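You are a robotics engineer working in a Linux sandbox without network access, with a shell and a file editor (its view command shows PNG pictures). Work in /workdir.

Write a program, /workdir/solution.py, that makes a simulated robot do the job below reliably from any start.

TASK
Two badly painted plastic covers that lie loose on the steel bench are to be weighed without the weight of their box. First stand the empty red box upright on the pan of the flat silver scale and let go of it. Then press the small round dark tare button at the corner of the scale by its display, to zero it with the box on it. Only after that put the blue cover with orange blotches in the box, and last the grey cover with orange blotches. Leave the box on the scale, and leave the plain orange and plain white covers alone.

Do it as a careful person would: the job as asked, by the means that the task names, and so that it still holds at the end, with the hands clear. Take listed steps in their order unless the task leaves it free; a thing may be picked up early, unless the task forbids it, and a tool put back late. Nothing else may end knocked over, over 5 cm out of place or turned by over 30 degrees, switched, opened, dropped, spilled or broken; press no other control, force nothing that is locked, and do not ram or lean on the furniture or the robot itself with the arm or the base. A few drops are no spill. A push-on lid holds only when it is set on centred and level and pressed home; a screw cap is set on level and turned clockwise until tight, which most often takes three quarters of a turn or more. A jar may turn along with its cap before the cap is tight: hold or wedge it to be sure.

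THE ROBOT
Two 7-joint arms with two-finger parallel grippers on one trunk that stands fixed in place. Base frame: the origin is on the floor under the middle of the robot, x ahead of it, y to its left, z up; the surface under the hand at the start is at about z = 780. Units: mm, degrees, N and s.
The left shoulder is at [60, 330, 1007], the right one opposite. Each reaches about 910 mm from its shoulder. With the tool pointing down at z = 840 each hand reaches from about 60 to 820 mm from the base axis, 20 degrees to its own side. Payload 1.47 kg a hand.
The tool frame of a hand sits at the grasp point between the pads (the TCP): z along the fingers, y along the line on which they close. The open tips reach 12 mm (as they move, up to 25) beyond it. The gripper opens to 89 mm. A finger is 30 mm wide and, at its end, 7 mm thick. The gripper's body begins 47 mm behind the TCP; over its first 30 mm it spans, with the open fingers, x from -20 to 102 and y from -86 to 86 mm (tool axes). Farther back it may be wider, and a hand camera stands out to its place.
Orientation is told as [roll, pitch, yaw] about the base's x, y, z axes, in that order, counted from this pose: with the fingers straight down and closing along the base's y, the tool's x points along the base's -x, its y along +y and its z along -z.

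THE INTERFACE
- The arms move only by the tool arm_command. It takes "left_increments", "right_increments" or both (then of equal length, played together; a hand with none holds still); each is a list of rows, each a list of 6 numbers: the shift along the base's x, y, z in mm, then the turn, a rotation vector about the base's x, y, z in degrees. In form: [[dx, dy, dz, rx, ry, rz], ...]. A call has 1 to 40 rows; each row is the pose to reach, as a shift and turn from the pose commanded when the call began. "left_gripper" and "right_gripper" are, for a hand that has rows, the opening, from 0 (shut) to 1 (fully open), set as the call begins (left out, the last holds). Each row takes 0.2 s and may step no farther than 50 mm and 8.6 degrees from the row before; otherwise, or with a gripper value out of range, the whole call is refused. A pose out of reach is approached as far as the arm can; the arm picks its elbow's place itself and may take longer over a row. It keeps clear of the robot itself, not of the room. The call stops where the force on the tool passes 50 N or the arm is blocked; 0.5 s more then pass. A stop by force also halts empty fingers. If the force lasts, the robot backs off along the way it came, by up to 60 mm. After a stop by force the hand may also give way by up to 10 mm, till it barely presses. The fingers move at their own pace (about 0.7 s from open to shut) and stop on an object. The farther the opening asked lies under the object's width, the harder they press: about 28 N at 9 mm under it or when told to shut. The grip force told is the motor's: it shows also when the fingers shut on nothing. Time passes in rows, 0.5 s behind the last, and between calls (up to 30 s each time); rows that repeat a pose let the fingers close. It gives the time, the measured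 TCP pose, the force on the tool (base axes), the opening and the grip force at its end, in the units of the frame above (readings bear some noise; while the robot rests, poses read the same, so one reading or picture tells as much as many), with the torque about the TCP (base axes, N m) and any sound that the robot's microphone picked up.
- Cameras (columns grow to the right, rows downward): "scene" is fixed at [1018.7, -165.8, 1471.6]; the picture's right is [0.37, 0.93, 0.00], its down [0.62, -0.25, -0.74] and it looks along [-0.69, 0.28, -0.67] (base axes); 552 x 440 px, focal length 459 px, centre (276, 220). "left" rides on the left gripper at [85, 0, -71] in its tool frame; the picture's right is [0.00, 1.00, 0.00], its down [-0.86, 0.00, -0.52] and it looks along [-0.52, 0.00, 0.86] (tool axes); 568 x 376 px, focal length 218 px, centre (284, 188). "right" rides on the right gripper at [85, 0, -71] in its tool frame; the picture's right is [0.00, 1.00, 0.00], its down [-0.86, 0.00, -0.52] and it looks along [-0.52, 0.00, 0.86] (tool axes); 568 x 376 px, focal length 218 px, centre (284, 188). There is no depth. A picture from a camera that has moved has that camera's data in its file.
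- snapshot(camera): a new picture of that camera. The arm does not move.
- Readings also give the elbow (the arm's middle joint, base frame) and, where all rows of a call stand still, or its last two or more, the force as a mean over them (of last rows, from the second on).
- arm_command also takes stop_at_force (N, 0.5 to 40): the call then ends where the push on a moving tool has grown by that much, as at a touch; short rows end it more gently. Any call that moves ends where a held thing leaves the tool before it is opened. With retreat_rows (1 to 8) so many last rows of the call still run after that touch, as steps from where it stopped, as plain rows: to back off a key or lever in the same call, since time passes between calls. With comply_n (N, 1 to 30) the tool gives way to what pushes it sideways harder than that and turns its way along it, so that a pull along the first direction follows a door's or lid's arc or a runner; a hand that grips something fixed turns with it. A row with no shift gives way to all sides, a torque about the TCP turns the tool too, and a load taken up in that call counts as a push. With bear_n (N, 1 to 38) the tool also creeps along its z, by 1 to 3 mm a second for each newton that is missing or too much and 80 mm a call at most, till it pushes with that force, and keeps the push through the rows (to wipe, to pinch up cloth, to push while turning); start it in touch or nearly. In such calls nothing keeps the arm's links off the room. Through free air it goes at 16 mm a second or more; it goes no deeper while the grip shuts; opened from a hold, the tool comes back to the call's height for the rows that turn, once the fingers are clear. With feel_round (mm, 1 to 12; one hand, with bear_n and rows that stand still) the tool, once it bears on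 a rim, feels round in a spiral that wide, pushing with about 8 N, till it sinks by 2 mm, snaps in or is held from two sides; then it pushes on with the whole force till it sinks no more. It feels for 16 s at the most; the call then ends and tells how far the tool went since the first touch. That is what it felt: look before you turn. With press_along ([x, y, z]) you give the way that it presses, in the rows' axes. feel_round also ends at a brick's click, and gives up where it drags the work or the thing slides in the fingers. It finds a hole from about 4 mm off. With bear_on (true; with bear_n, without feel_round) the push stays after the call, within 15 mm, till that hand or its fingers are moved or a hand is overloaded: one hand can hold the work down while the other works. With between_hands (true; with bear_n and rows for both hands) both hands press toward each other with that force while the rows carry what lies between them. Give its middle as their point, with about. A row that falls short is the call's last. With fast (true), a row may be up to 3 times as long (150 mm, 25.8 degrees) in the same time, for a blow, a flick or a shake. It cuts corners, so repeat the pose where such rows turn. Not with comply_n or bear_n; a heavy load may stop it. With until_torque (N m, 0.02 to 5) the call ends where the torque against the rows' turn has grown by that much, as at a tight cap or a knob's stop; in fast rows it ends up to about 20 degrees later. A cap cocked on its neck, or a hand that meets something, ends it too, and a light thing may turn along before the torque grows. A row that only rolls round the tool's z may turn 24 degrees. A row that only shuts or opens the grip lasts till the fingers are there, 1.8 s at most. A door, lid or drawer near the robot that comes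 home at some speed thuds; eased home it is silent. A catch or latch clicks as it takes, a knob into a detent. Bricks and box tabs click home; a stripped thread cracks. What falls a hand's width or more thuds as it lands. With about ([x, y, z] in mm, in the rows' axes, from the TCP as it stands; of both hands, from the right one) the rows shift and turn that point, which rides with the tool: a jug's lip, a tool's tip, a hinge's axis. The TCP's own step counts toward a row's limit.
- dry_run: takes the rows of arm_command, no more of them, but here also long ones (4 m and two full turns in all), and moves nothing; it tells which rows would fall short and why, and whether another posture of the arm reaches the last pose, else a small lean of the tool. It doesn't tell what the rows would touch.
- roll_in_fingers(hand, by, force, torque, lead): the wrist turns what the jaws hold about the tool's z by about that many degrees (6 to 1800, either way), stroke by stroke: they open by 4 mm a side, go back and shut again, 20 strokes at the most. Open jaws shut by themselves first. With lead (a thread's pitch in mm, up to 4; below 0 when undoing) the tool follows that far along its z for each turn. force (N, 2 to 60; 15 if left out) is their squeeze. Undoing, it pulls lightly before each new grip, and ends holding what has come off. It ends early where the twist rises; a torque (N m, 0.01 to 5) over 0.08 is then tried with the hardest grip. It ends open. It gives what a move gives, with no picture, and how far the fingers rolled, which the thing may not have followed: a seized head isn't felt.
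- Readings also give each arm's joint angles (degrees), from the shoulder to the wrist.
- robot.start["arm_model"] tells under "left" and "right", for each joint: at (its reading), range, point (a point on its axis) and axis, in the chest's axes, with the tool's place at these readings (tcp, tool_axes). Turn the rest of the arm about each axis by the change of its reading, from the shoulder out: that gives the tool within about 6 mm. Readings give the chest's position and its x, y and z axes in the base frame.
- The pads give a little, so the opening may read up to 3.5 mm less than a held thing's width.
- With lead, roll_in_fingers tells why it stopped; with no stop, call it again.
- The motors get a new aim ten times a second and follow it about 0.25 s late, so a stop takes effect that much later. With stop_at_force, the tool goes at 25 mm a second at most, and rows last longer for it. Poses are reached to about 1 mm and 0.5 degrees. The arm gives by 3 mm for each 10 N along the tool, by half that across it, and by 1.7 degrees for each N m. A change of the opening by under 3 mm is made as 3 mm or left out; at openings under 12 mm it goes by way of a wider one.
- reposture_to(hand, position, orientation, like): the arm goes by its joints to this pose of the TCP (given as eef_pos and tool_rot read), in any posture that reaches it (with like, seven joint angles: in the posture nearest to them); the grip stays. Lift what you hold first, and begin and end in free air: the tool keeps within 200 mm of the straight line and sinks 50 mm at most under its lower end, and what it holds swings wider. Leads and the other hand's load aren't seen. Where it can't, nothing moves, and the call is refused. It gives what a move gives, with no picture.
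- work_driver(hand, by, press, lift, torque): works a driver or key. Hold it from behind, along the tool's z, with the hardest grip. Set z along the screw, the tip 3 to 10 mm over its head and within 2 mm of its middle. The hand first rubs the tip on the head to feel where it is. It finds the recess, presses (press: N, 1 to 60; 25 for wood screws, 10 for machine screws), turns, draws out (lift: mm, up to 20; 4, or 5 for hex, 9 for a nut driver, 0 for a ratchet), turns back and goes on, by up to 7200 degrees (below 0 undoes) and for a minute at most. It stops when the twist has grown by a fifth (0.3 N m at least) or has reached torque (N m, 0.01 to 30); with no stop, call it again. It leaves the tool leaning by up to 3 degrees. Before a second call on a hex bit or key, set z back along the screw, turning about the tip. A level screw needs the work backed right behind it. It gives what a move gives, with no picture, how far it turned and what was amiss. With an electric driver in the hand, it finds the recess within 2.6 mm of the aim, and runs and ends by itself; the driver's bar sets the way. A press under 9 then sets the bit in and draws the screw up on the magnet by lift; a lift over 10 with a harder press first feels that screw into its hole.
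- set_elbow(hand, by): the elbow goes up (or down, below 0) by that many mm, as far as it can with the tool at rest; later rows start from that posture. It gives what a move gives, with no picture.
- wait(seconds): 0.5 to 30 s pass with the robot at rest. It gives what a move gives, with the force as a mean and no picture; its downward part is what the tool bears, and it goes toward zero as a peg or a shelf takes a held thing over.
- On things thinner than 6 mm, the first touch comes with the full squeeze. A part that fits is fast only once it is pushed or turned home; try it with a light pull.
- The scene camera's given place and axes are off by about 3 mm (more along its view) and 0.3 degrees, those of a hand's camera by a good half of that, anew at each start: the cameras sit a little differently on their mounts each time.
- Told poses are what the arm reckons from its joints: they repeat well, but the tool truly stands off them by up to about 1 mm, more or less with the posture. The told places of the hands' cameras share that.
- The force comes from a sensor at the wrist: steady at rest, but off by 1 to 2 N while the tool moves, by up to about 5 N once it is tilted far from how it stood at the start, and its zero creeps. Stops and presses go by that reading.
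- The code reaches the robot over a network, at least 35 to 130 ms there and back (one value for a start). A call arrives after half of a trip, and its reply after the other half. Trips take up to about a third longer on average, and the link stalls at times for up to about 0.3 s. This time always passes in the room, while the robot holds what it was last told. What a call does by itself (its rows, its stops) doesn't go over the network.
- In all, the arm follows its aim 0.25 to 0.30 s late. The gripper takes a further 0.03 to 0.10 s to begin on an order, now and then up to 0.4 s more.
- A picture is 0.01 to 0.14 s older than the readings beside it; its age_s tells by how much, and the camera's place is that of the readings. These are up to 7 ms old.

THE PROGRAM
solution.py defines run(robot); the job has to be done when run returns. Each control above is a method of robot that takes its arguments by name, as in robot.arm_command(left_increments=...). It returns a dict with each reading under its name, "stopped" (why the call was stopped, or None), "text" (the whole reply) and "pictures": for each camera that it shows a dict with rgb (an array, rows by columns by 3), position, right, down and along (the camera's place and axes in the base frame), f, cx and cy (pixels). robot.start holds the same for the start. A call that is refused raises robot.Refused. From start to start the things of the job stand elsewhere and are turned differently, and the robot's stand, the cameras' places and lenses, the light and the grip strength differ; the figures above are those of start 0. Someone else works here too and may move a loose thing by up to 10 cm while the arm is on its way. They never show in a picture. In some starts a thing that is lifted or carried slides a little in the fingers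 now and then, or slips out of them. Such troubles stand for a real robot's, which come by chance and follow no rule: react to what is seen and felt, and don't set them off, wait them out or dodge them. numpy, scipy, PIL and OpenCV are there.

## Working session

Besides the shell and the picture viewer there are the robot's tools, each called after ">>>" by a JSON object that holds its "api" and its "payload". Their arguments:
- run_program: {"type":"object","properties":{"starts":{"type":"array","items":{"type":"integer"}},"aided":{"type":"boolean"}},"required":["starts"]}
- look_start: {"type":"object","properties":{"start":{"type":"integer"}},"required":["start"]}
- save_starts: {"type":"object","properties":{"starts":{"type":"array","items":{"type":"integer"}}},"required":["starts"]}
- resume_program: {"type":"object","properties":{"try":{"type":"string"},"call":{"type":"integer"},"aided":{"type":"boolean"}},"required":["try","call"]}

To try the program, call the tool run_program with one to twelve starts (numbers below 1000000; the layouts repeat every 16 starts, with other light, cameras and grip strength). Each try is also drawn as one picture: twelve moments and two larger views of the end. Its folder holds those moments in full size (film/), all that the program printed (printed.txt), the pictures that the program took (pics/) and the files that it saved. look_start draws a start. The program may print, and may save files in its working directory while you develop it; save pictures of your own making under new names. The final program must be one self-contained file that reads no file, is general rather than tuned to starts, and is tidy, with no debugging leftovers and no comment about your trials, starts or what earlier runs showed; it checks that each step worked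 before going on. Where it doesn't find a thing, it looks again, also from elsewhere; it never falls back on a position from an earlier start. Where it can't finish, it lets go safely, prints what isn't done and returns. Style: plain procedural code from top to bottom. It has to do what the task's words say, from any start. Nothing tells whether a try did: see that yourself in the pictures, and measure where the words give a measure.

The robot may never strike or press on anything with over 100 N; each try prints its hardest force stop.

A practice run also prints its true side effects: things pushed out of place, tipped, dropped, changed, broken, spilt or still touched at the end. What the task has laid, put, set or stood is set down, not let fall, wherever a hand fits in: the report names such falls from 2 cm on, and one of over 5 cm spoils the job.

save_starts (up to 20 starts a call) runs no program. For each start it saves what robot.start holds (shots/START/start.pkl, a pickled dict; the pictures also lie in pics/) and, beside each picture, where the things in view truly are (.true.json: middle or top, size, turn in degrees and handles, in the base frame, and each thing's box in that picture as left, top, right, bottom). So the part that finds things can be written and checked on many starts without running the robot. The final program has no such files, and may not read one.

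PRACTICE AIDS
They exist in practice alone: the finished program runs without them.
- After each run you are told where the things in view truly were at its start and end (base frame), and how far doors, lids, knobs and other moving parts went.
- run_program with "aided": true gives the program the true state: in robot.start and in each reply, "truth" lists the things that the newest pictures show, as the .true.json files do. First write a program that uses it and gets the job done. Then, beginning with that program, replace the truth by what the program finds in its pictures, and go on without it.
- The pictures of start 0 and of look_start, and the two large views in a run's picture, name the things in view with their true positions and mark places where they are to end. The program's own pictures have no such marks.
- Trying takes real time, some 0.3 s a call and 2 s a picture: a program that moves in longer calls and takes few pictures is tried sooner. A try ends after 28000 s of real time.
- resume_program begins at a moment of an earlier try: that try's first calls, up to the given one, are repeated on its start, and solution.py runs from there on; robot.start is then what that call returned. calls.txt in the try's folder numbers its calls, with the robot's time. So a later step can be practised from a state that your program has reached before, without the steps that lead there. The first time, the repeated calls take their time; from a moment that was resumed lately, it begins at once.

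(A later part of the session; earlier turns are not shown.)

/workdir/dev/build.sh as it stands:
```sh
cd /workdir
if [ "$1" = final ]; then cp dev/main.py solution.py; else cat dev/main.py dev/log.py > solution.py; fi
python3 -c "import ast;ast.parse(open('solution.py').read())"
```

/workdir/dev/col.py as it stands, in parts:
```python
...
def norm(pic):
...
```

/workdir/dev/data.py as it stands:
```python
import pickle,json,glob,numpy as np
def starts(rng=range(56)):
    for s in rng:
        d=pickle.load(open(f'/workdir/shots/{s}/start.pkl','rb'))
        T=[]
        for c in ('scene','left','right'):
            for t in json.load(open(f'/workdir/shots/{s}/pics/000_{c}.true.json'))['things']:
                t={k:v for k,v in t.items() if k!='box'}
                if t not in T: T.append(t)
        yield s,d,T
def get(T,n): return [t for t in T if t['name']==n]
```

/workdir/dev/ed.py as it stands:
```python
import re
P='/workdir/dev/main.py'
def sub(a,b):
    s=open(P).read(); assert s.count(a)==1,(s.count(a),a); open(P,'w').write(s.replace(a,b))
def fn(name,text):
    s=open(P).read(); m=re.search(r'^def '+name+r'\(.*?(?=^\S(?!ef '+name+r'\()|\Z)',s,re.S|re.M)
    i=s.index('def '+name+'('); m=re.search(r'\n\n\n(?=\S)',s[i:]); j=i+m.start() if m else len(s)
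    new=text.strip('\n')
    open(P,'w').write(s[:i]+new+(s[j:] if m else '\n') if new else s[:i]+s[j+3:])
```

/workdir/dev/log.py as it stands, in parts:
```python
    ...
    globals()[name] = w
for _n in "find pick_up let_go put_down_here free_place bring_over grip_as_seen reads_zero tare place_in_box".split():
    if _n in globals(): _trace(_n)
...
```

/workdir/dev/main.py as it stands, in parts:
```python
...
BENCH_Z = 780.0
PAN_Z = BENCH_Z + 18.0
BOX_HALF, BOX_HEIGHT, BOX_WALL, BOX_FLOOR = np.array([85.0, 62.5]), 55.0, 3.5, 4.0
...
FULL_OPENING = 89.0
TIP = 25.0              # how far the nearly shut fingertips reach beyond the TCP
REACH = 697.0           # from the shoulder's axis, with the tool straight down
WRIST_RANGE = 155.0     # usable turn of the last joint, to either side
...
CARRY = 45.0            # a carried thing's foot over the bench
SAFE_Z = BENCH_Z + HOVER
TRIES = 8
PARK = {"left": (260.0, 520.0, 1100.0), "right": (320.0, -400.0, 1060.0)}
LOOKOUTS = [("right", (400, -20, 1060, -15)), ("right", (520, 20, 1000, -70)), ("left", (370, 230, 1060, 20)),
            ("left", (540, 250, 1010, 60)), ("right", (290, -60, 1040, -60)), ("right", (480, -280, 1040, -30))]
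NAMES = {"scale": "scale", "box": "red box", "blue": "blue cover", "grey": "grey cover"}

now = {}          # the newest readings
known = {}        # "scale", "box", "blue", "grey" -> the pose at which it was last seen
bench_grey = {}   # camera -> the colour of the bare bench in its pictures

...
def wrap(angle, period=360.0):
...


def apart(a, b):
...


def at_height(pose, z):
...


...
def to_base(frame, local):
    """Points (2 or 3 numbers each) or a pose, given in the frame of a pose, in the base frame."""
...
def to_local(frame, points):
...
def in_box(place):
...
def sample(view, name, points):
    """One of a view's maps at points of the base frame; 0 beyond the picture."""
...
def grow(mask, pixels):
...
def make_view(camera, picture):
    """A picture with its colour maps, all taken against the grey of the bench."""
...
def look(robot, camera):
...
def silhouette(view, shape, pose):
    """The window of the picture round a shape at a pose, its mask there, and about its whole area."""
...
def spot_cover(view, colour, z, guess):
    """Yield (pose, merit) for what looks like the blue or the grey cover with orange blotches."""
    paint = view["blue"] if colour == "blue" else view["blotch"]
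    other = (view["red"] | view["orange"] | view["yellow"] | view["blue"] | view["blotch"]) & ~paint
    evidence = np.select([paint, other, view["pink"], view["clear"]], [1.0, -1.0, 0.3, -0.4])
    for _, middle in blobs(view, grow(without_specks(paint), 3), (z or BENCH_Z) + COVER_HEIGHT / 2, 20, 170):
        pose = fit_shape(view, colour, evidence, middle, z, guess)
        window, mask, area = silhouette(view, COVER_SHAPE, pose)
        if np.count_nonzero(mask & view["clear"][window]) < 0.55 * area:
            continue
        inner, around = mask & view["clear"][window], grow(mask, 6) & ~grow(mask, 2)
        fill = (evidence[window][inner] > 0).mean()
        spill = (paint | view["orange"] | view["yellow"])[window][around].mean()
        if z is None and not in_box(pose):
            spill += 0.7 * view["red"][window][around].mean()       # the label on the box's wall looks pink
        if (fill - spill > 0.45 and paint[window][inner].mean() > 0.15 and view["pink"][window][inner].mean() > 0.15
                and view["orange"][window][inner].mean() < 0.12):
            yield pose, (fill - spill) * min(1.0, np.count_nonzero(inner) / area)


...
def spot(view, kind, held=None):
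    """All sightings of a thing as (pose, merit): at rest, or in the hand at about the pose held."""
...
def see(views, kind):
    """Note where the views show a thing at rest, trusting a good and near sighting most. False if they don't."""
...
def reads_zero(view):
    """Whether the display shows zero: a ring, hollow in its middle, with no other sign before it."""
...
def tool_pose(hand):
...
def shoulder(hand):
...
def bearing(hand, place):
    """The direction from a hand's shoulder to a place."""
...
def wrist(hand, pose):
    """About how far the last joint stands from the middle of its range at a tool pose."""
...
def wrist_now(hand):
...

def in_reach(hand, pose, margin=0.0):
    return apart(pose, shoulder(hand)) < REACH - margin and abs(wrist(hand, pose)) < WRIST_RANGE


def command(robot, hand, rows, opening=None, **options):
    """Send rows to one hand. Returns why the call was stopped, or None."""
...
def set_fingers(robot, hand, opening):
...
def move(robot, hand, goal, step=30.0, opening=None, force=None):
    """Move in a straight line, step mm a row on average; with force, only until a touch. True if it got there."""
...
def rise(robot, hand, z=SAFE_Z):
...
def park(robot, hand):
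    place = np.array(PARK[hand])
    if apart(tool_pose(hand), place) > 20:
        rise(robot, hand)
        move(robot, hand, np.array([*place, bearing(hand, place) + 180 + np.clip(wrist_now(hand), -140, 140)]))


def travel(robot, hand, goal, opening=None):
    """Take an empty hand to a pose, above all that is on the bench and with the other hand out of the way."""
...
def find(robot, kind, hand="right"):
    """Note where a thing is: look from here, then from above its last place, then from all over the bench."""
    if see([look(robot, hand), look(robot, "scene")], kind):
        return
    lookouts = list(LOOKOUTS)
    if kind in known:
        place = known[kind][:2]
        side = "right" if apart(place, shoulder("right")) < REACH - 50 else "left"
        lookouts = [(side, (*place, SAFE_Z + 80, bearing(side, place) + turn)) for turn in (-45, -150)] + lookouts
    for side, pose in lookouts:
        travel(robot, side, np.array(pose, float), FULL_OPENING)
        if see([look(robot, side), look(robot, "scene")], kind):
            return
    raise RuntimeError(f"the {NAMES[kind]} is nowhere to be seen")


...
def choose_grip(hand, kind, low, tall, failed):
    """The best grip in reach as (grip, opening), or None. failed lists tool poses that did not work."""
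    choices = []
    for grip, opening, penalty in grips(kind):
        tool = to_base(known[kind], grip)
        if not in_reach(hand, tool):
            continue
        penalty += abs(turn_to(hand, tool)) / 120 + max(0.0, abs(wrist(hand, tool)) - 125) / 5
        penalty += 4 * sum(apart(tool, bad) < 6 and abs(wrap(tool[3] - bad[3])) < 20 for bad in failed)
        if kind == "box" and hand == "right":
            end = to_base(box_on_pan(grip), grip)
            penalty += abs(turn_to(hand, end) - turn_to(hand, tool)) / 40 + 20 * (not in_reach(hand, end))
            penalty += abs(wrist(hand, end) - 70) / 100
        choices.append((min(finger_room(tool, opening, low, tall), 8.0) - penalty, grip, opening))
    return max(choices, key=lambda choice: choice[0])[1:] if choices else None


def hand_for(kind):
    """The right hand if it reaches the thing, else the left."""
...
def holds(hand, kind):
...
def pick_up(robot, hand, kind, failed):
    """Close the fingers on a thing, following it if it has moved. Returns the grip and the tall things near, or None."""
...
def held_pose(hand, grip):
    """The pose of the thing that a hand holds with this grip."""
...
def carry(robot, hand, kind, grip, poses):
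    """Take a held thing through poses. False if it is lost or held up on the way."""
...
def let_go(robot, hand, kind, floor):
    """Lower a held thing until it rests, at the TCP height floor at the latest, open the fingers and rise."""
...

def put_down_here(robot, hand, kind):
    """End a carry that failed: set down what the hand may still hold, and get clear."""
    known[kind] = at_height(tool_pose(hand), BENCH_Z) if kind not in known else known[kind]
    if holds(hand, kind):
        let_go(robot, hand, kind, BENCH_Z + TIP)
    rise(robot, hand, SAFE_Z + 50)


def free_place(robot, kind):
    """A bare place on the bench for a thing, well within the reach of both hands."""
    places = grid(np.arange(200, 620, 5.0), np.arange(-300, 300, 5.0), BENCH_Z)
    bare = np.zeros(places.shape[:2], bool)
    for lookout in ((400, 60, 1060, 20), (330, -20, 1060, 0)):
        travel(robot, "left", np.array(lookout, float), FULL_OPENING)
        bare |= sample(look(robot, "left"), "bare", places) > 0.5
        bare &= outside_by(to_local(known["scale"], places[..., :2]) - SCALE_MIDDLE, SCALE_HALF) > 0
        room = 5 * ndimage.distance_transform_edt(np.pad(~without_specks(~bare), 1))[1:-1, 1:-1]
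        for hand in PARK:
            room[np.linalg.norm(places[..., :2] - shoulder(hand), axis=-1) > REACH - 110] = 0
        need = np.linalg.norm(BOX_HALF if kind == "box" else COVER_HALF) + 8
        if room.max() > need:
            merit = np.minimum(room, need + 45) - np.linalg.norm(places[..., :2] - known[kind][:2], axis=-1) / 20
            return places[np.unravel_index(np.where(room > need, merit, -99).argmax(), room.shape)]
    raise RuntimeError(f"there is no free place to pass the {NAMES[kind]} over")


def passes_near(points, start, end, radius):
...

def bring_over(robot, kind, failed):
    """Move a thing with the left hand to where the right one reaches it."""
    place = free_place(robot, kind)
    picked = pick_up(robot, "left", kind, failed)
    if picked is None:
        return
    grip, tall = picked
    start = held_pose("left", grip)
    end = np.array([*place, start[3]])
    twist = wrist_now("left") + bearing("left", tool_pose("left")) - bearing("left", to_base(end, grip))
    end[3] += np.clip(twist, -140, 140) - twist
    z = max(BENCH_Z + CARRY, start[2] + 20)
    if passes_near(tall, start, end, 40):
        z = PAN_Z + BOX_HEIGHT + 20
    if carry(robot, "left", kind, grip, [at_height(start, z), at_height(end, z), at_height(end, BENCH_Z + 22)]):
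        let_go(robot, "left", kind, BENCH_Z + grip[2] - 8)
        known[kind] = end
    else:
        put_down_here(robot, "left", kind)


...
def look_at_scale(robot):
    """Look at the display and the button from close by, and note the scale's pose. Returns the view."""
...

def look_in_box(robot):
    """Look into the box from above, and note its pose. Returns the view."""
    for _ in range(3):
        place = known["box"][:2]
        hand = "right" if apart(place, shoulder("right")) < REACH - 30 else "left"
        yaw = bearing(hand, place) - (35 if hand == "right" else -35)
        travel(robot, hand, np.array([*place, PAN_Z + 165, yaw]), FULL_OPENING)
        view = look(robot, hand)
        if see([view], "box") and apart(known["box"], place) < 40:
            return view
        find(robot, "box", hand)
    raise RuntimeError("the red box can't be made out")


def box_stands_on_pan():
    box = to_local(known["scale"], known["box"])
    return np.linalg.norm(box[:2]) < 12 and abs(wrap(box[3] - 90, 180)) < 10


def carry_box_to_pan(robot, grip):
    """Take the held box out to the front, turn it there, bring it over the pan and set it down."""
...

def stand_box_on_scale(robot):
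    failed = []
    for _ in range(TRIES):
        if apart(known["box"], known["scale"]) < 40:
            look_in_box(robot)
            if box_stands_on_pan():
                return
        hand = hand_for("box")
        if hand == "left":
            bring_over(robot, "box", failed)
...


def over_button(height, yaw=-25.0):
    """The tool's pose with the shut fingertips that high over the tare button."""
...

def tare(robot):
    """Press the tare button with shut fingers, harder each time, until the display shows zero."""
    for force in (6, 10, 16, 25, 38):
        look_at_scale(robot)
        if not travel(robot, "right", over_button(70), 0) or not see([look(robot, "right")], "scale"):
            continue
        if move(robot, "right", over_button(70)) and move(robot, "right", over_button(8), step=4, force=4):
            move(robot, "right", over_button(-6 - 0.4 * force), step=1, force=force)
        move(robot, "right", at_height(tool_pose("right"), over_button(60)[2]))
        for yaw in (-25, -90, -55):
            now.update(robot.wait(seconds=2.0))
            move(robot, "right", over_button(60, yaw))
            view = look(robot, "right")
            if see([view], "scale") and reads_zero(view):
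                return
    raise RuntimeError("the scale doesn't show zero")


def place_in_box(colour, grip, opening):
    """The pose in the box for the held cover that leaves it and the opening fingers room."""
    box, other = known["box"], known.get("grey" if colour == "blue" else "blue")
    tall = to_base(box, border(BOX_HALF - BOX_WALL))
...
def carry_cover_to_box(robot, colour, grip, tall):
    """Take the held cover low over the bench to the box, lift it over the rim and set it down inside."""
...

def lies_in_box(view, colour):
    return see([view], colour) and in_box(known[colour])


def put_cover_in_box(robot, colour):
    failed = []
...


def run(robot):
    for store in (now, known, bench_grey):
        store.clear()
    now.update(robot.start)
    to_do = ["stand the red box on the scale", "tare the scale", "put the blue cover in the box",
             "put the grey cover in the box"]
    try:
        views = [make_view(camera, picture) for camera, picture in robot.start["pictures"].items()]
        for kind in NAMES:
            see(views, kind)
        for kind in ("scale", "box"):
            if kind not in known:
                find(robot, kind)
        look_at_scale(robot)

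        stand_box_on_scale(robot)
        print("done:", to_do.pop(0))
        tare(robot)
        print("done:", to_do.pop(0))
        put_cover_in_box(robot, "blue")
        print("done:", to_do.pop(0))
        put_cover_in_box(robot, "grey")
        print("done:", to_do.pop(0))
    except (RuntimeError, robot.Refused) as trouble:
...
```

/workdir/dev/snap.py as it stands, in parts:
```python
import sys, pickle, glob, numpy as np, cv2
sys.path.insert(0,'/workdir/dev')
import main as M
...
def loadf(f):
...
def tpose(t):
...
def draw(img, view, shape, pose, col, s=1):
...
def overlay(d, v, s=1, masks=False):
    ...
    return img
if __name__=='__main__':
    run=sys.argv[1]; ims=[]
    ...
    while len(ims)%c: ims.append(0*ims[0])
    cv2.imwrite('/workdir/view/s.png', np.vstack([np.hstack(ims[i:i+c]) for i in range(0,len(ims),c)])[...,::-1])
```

```bash
cd /workdir; cat > dev/show.py <<'E'
"""show.py [-m] run/start/n ... : crops with truth (green) and sightings (cyan)"""
import sys; sys.path.insert(0,'/workdir/dev')
from snap import *
def path(a):
    r,s,n=a.split('/'); return glob.glob(f'/workdir/runs/{int(r):03d}_start{s}/snap_{int(n):03d}_*.pkl')[0]
if __name__=='__main__':
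    ims=[]; mk='-m' in sys.argv
    for a in [a for a in sys.argv[1:] if a!='-m']:
        d,v=loadf(path(a))
        for m in ((False,True) if mk else (False,)):
            im=overlay(d,v,1,m)
            for k in ('blue','grey','box'):
                for p,_ in M.spot(v,k): draw(im,v,M.BOX_SHAPE if k=='box' else M.COVER_SHAPE,p,(0,255,255))
            if im.shape[0]>376: im=im[64:]
            im=cv2.copyMakeBorder(im,0,376-im.shape[0],0,568-im.shape[1],0); cv2.putText(im,f"{a} {d['who']}",(4,14),0,.5,(255,255,0),1); ims.append(im)
    c=2 if len(ims)<5 or mk else 3
    while len(ims)%c: ims.append(0*ims[0])
    cv2.imwrite('/workdir/view/s.png', np.vstack([np.hstack(ims[i:i+c]) for i in range(0,len(ims),c)])[...,::-1])
E
python3 dev/show.py -m 8/4/18 8/1/9 8/2/9
```

```text
(no output)
```

View /workdir/view/s.png

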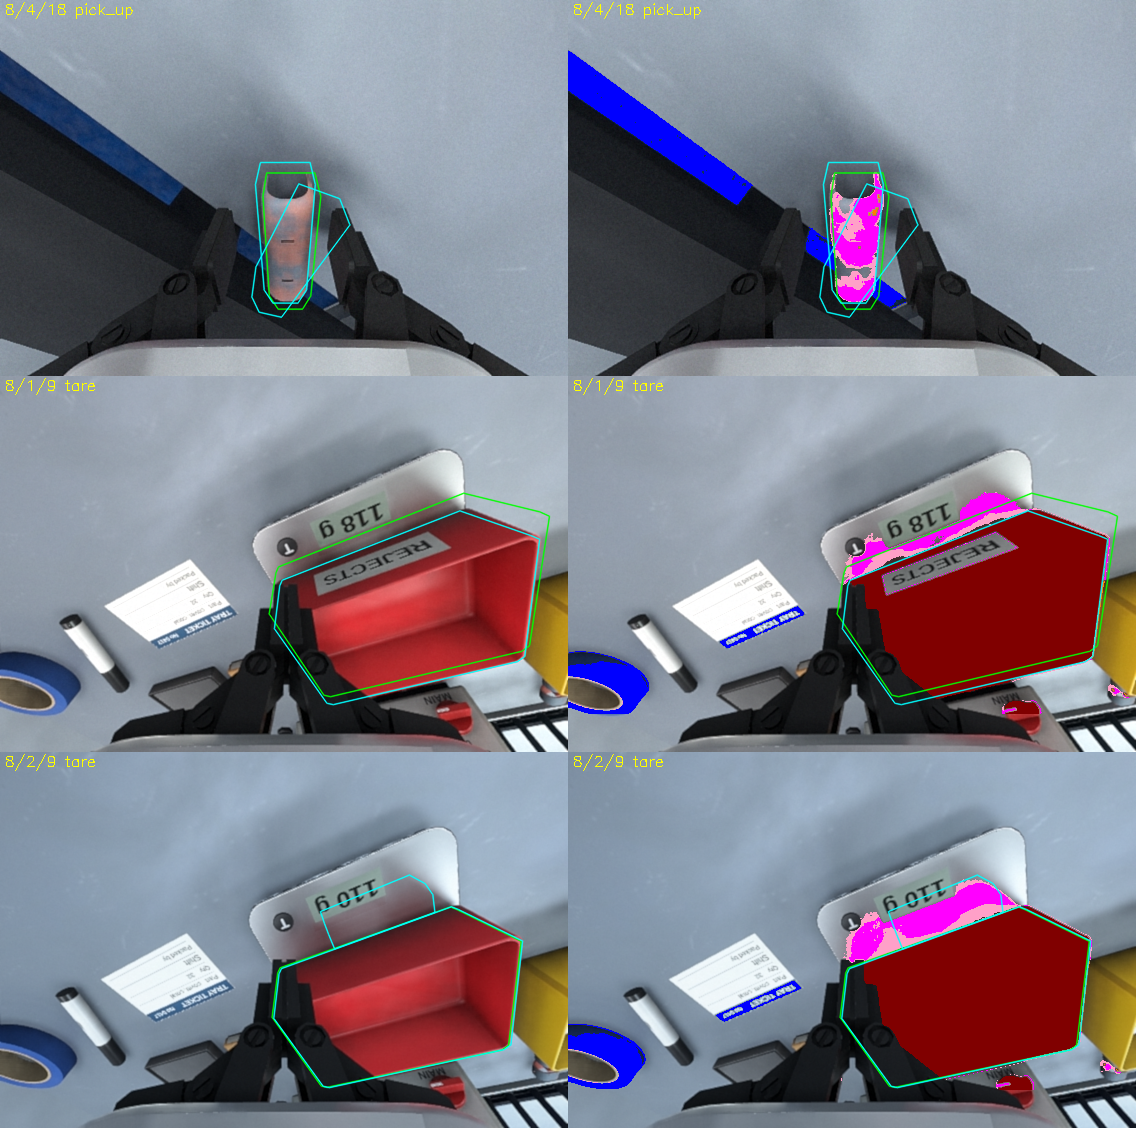

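```bash
cd /workdir; cat > dev/feat.py <<'E'
import sys; sys.path.insert(0,'/workdir/dev')
from snap import *
from multiprocessing import Pool
import data
def feats(d,v,cov,f):
    out=[]
    rgb=cv2.GaussianBlur(v['rgb'].astype(np.float32),(0,0),.6)+4
    r,l,b=np.moveaxis(np.log(rgb/M.bench_grey[d['camera']]),2,0); red,blu=r-l,b-l
    for p,m in M.spot(v,'grey'):
        ok=any(M.apart(t,p)<25 for t in cov)
        w,mask,_=M.silhouette(v,M.COVER_SHAPE,p); pm=mask&v['blotch'][w]
        around=M.grow(mask,6)&~M.grow(mask,2)
        warm=(red-blu)[w]
        out.append((ok,f,m,np.median(blu[w][pm]),np.median(red[w][pm]),np.percentile(warm[pm],90),np.percentile(blu[w][pm],10),v['pink'][w][around].mean(),p))
    return out
def ev(f):
    d,v=loadf(f)
    if not d['truth'] or 'carry' in f: return []
    return feats(d,v,[tpose(t) for t in d['truth'] if t['name']=='scrapped cover'],f[14:])
if __name__=='__main__':
    fs=[f for r in sys.argv[1:] for f in sorted(glob.glob(f'/workdir/runs/{int(r):03d}_*/snap_*.pkl'))]
    R=sum(Pool(2).map(ev,fs),[])
    for ok in (True,False):
      for sc in (True,False):
        A=np.array([r[2:8] for r in R if r[0]==ok and ('scene' in r[1])==sc]); print(ok,'scene' if sc else 'hand',len(A),'merit blu red warm90 blu10 pinkring')
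        if len(A): print(np.round(np.percentile(A,[0,5,50,95,100],axis=0),2))
E
python3 dev/feat.py 7 8
```

```text
True scene 31 merit blu red warm90 blu10 pinkring
[[ 0.45 -0.09  0.22  0.36 -0.12  0.  ]
 [ 0.57 -0.08  0.22  0.36 -0.11  0.  ]
 [ 0.64 -0.07  0.25  0.4  -0.1   0.  ]
 [ 0.82 -0.06  0.32  0.47 -0.08  0.02]
 [ 0.84 -0.06  0.32  0.5  -0.08  0.06]]
True hand 86 merit blu red warm90 blu10 pinkring
[[ 0.39 -0.09  0.26  0.43 -0.13  0.  ]
 [ 0.57 -0.08  0.27  0.45 -0.13  0.  ]
 [ 0.72 -0.08  0.3   0.48 -0.11  0.  ]
 [ 0.81 -0.07  0.34  0.51 -0.11  0.02]
 [ 0.83 -0.07  0.34  0.52 -0.1   0.13]]
False scene 4 merit blu red warm90 blu10 pinkring
[[ 0.49 -0.06  0.2   0.32 -0.07  0.01]
 [ 0.49 -0.06  0.2   0.32 -0.07  0.02]
 [ 0.5  -0.05  0.2   0.33 -0.07  0.07]
 [ 0.58 -0.05  0.26  0.4  -0.06  0.1 ]
 [ 0.59 -0.05  0.27  0.41 -0.06  0.1 ]]
False hand 13 merit blu red warm90 blu10 pinkring
[[ 0.35 -0.06  0.15  0.22 -0.07  0.05]
 [ 0.41 -0.06  0.15  0.22 -0.07  0.05]
 [ 0.49 -0.05  0.21  0.29 -0.06  0.14]
 [ 0.55 -0.05  0.27  0.4  -0.05  0.21]
 [ 0.56 -0.04  0.28  0.41 -0.05  0.21]]
```

```bash
cd /workdir; cp dev/main.py dev/main_v1.py; cat > /tmp/e.py <<'E'
import sys; sys.path.insert(0,'dev')
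from ed import *
sub('''        spill = (paint | view["orange"] | view["yellow"])[window][around].mean()
        if z is None and not in_box(pose):
            spill += 0.7 * view["red"][window][around].mean()       # the label on the box's wall looks pink
        if (fill - spill > 0.45 and paint[window][inner].mean() > 0.15 and view["pink"][window][inner].mean() > 0.15
                and view["orange"][window][inner].mean() < 0.12):
            yield pose, (fill - spill) * min(1.0, np.count_nonzero(inner) / area)
''','''        spill = (paint | view["pink"] | view["orange"] | view["yellow"])[window][around].mean()
        if z is None and not in_box(pose):
            spill += 0.7 * view["red"][window][around].mean()       # the label on the box's wall looks pink
            spill += 0.2 * (pose[2] == PAN_Z)                       # and so does its mirror image in the scale
        shares = {name: view[name][window][inner].mean() for name in (paint_name, "pink", "orange")}
        if fill - spill > 0.45 and min(shares[paint_name], shares["pink"]) > 0.15 and shares["orange"] < 0.12:
            yield pose, (fill - spill) * min(1.0, np.count_nonzero(inner) / area)
''')
sub('''    paint = view["blue"] if colour == "blue" else view["blotch"]
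''','''    paint_name = "blue" if colour == "blue" else "blotch"
    paint = view[paint_name]
''')
fn('in_reach','''def in_reach(hand, pose, margin=0.0):
    """Whether a hand gets to a tool pose, with its camera clear of the arms' bases."""
    return (apart(pose, shoulder(hand)) < REACH - margin and abs(wrist(hand, pose)) < WRIST_RANGE
            and all(apart(to_base(pose, CAMERA), shoulder(side)) > 150 for side in PARK))
''')
sub('''REACH = 697.0 ''','''CAMERA = (-85.0, 0.0)   # where a hand's camera stands out from the tool
REACH = 697.0 ''')
sub('''        penalty += 4 * sum(apart(tool, bad) < 6 and abs(wrap(tool[3] - bad[3])) < 20 for bad in failed)
''','''        penalty += sum(max(0.0, 5 - apart(tool, bad) / 5) for bad in failed if abs(wrap(tool[3] - bad[3])) < 20)
''')
fn('put_down_here','''def put_down_here(robot, hand, kind):
    """End a carry that failed: set down what the hand may still hold, get clear, and see where the thing is."""
    known[kind] = at_height(tool_pose(hand), BENCH_Z)
    if holds(hand, kind):
        let_go(robot, hand, kind, BENCH_Z + TIP)
    rise(robot, hand, SAFE_Z + 70)
    set_fingers(robot, hand, FULL_OPENING)
    find(robot, kind, hand)
''')
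sub('''def free_place(robot, kind):''','''def free_place(robot, hand, kind):''')
sub('''    for lookout in ((400, 60, 1060, 20), (330, -20, 1060, 0)):
        travel(robot, "left", np.array(lookout, float), FULL_OPENING)
        bare |= sample(look(robot, "left"), "bare", places) > 0.5
''','''    for x, y, yaw in ((400, 60, 20), (330, -20, 5)):
        travel(robot, hand, np.array([x, y, 1060.0, yaw if hand == "left" else -yaw]), FULL_OPENING)
        bare |= sample(look(robot, hand), "bare", places) > 0.5
''')
sub('''        for hand in PARK:
            room[np.linalg.norm(places[..., :2] - shoulder(hand), axis=-1) > REACH - 110] = 0
''','''        for side in PARK:
            room[np.linalg.norm(places[..., :2] - shoulder(side), axis=-1) > REACH - 110] = 0
''')
sub('''there is no free place to pass the {NAMES[kind]} over''','''there is no free place on the bench for the {NAMES[kind]}''')
fn('bring_over','''def set_aside(robot, hand, kind, failed):
    """Try to move a thing to a free place on the bench that both hands reach, and see where it is then."""
    place = free_place(robot, hand, kind)
    picked = pick_up(robot, hand, kind, failed)
    if picked is None:
        return find(robot, kind, hand)
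    grip, tall = picked
    start = held_pose(hand, grip)
    end = np.array([*place, start[3]])
    twist = wrist_now(hand) + bearing(hand, tool_pose(hand)) - bearing(hand, to_base(end, grip))
    end[3] += np.clip(twist, -140, 140) - twist
    z = max(BENCH_Z + CARRY, start[2] + 20)
    if passes_near(tall, start, end, 40):
        z = PAN_Z + BOX_HEIGHT + 20
    if not carry(robot, hand, kind, grip, [at_height(start, z), at_height(end, z), at_height(end, BENCH_Z + 22)]):
        return put_down_here(robot, hand, kind)
    let_go(robot, hand, kind, BENCH_Z + grip[2] - 8)
    known[kind] = end
    find(robot, kind, hand)


def take(robot, kind, failed):
    """Get a thing into the right hand; if it lies too far, the left one brings it first. Returns as pick_up."""
    if kind not in known:
        find(robot, kind)
    for _ in range(TRIES):
        if hand_for(kind) == "left":
            set_aside(robot, "left", kind, failed)
            continue
        picked = pick_up(robot, "right", kind, failed)
        if picked is not None:
            return picked
        find(robot, kind)
    raise RuntimeError(f"the {NAMES[kind]} can't be picked up")
''')
sub('''    if see([look(robot, hand), look(robot, "scene")], kind):
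        return
    lookouts''','''    rise(robot, hand)
    if see([look(robot, hand), look(robot, "scene")], kind):
        return
    lookouts''')
fn('look_in_box','''def check_box(robot):
    """Look into the box from above, note its pose, and return the covers that lie in it."""
    expected = [colour for colour in COVERS if colour in known and in_box(known[colour])]
    for _ in range(3):
        place = known["box"][:2]
        hand = "right" if apart(place, shoulder("right")) < REACH - 30 else "left"
        yaw = bearing(hand, place) - (35 if hand == "right" else -35)
        travel(robot, hand, np.array([*place, PAN_Z + 165, yaw]), FULL_OPENING)
        view = look(robot, hand)
        if see([view], "box") and apart(known["box"], place) < 40:
            break
        find(robot, "box", hand)
    else:
        raise RuntimeError("the red box can't be made out")
    see([view], "scale")
    for colour in expected:
        if not see([view], colour):
            find(robot, colour, hand)
    return [colour for colour in expected if in_box(known[colour])]
''')
fn('box_stands_on_pan','''def box_on_pan_within(shift, turn):
    box = to_local(known["scale"], known["box"])
    return np.linalg.norm(box[:2]) < shift and abs(wrap(box[3] - 90, 180)) < turn
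''')
fn('stand_box_on_scale','')
fn('tare','''def tare(robot):
    """Press the tare button with shut fingers, harder each time, until the display shows zero.

    False if the box has moved meanwhile or something is in the fingers' way."""
    for force in (8, 13, 20, 30):
        look_at_scale(robot)
        travel(robot, "right", over_button(70), 0)
        view = look(robot, "right")
        if not (see([view], "scale") and see([view], "box") and box_on_pan_within(15, 12)
                and move(robot, "right", over_button(70)) and move(robot, "right", over_button(8), step=4, force=4)):
            return False
        move(robot, "right", over_button(-4 - 0.3 * force), step=1, force=force)
        move(robot, "right", at_height(tool_pose("right"), over_button(70)[2]))
        for yaw in (-25, -90, -55):
            now.update(robot.wait(seconds=2.0))
            move(robot, "right", over_button(70, yaw))
            view = look(robot, "right")
            if see([view], "scale") and reads_zero(view):
                return True
    raise RuntimeError("the scale doesn't show zero")
''')
fn('lies_in_box','')
fn('put_cover_in_box','''def weigh(robot, done):
    """Check the box before each step and do the first step that is still open. done counts the finished ones."""
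    failed, tared = [], False
    for _ in range(ROUNDS):
        inside = check_box(robot) if apart(known["box"], known["scale"]) < 110 else []
        standing = box_on_pan_within(45, 35) if tared else box_on_pan_within(12, 10)
        tared = tared and standing
        in_order = tared and inside == COVERS[:len(inside)]
        done[:] = STEPS[:standing + tared + in_order * len(inside)]
        if inside and not in_order:
            set_aside(robot, "right", inside[-1], failed)
        elif not standing:
            carry_box_to_pan(robot, take(robot, "box", failed)[0])
        elif not tared:
            tared = tare(robot)
        elif inside != COVERS:
            colour = COVERS[len(inside)]
            carry_cover_to_box(robot, colour, *take(robot, colour, failed))
        else:
            return
    raise RuntimeError("the steps keep failing")
''')
fn('run','''def run(robot):
    for store in (now, known, bench_grey):
        store.clear()
    now.update(robot.start)
    done = []
    try:
        views = [make_view(camera, picture) for camera, picture in robot.start["pictures"].items()]
        for kind in NAMES:
            see(views, kind)
        for kind in ("scale", "box"):
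            if kind not in known:
                find(robot, kind)
        look_at_scale(robot)
        weigh(robot, done)
        print("Done: the box stands on the tared scale with both covers in it.")
    except (RuntimeError, robot.Refused) as trouble:
        print(f"Stopped: {trouble}. Not done: {'; '.join(STEPS[len(done):])}.")
    for hand in PARK:
        for kind in ("box", "blue"):
            if holds(hand, kind) and now[hand + "_grip_force"] > 5:
                let_go(robot, hand, kind, BENCH_Z + TIP)
        park(robot, hand)
''')
sub('''TRIES = 8
''','''TRIES = 6               # at picking a thing up
ROUNDS = 20             # steps in all, with those done over again
''')
sub('''NAMES = {"scale": "scale", "box": "red box", "blue": "blue cover", "grey": "grey cover"}
''','''NAMES = {"scale": "scale", "box": "red box", "blue": "blue cover", "grey": "grey cover"}
COVERS = ["blue", "grey"]
STEPS = ["stand the red box on the scale", "tare the scale", "put the blue cover in the box",
         "put the grey cover in the box"]
''')
sub('''    box = to_local(known["scale"], known["box"])
    return np.linalg.norm(box[:2]) < shift and abs(wrap(box[3] - 90, 180)) < turn''','''    box = to_local(known["scale"], known["box"])
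    return bool(np.linalg.norm(box[:2]) < shift and abs(wrap(box[3] - 90, 180)) < turn)''')
E
python3 /tmp/e.py; sed -i 's/find pick_up let_go put_down_here free_place bring_over/find pick_up let_go put_down_here free_place set_aside check_box/' dev/log.py; sh dev/build.sh; python3 -m pyflakes dev/main.py; python3 dev/ev.py 7 8 | grep -v carry_cover | cut -c1-120 | grep -v "find_scene blue"
```

```text
008_start0/snap_033_find_scene grey 4.4 [-3.  -3.2] 7.0 m0.57 [588. -62. 802. 138.] 802.0
008_start1/snap_009_tare_right box 14.4 [ 2.7 14.1] 0.5 m0.90 [ 613. -136.  798.  -90.] 798.0
008_start1/snap_036_find_scene grey 7.3 [-7.2  1.1] 15.5 m0.58 [ 624. -103.  802. -168.] 802.0
008_start1/snap_036_find_scene grey 7.3 [-7.2  1.1] 15.5 m0.58 [ 624. -103.  802. -168.] 802.0
008_start3/snap_021_find_scene grey 9.6 [-9.3 -2.3] 22.0 m0.44 [ 632. -108.  802. -193.] 802.0
008_start4/snap_015_find_scene grey 12.4 [ -5.3 -11.2] -8.5 m0.81 [300.  61. 780.  38.] 780.0
008_start4/snap_018_pick_up_right grey 8.9 [8.6 2.2] -22.5 m0.36 [301.  42. 780.  24.] 780.0
008_start4/snap_021_find_scene grey 74.7 [48.5 56.8] -52.0 m0.41 [ 762. -145.  798.   92.] 802.0
008_start5/snap_021_find_scene grey 10.0 [9.6 2.9] -9.0 m0.56 [ 642. -117.  802.  121.] 802.0
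blue 57 [2.1 4.6 8. ]
grey 87 [ 2.5  5.3 25.5]
box 110 [ 2.   3.8 14.4]
python3.13: No module named pyflakes
```

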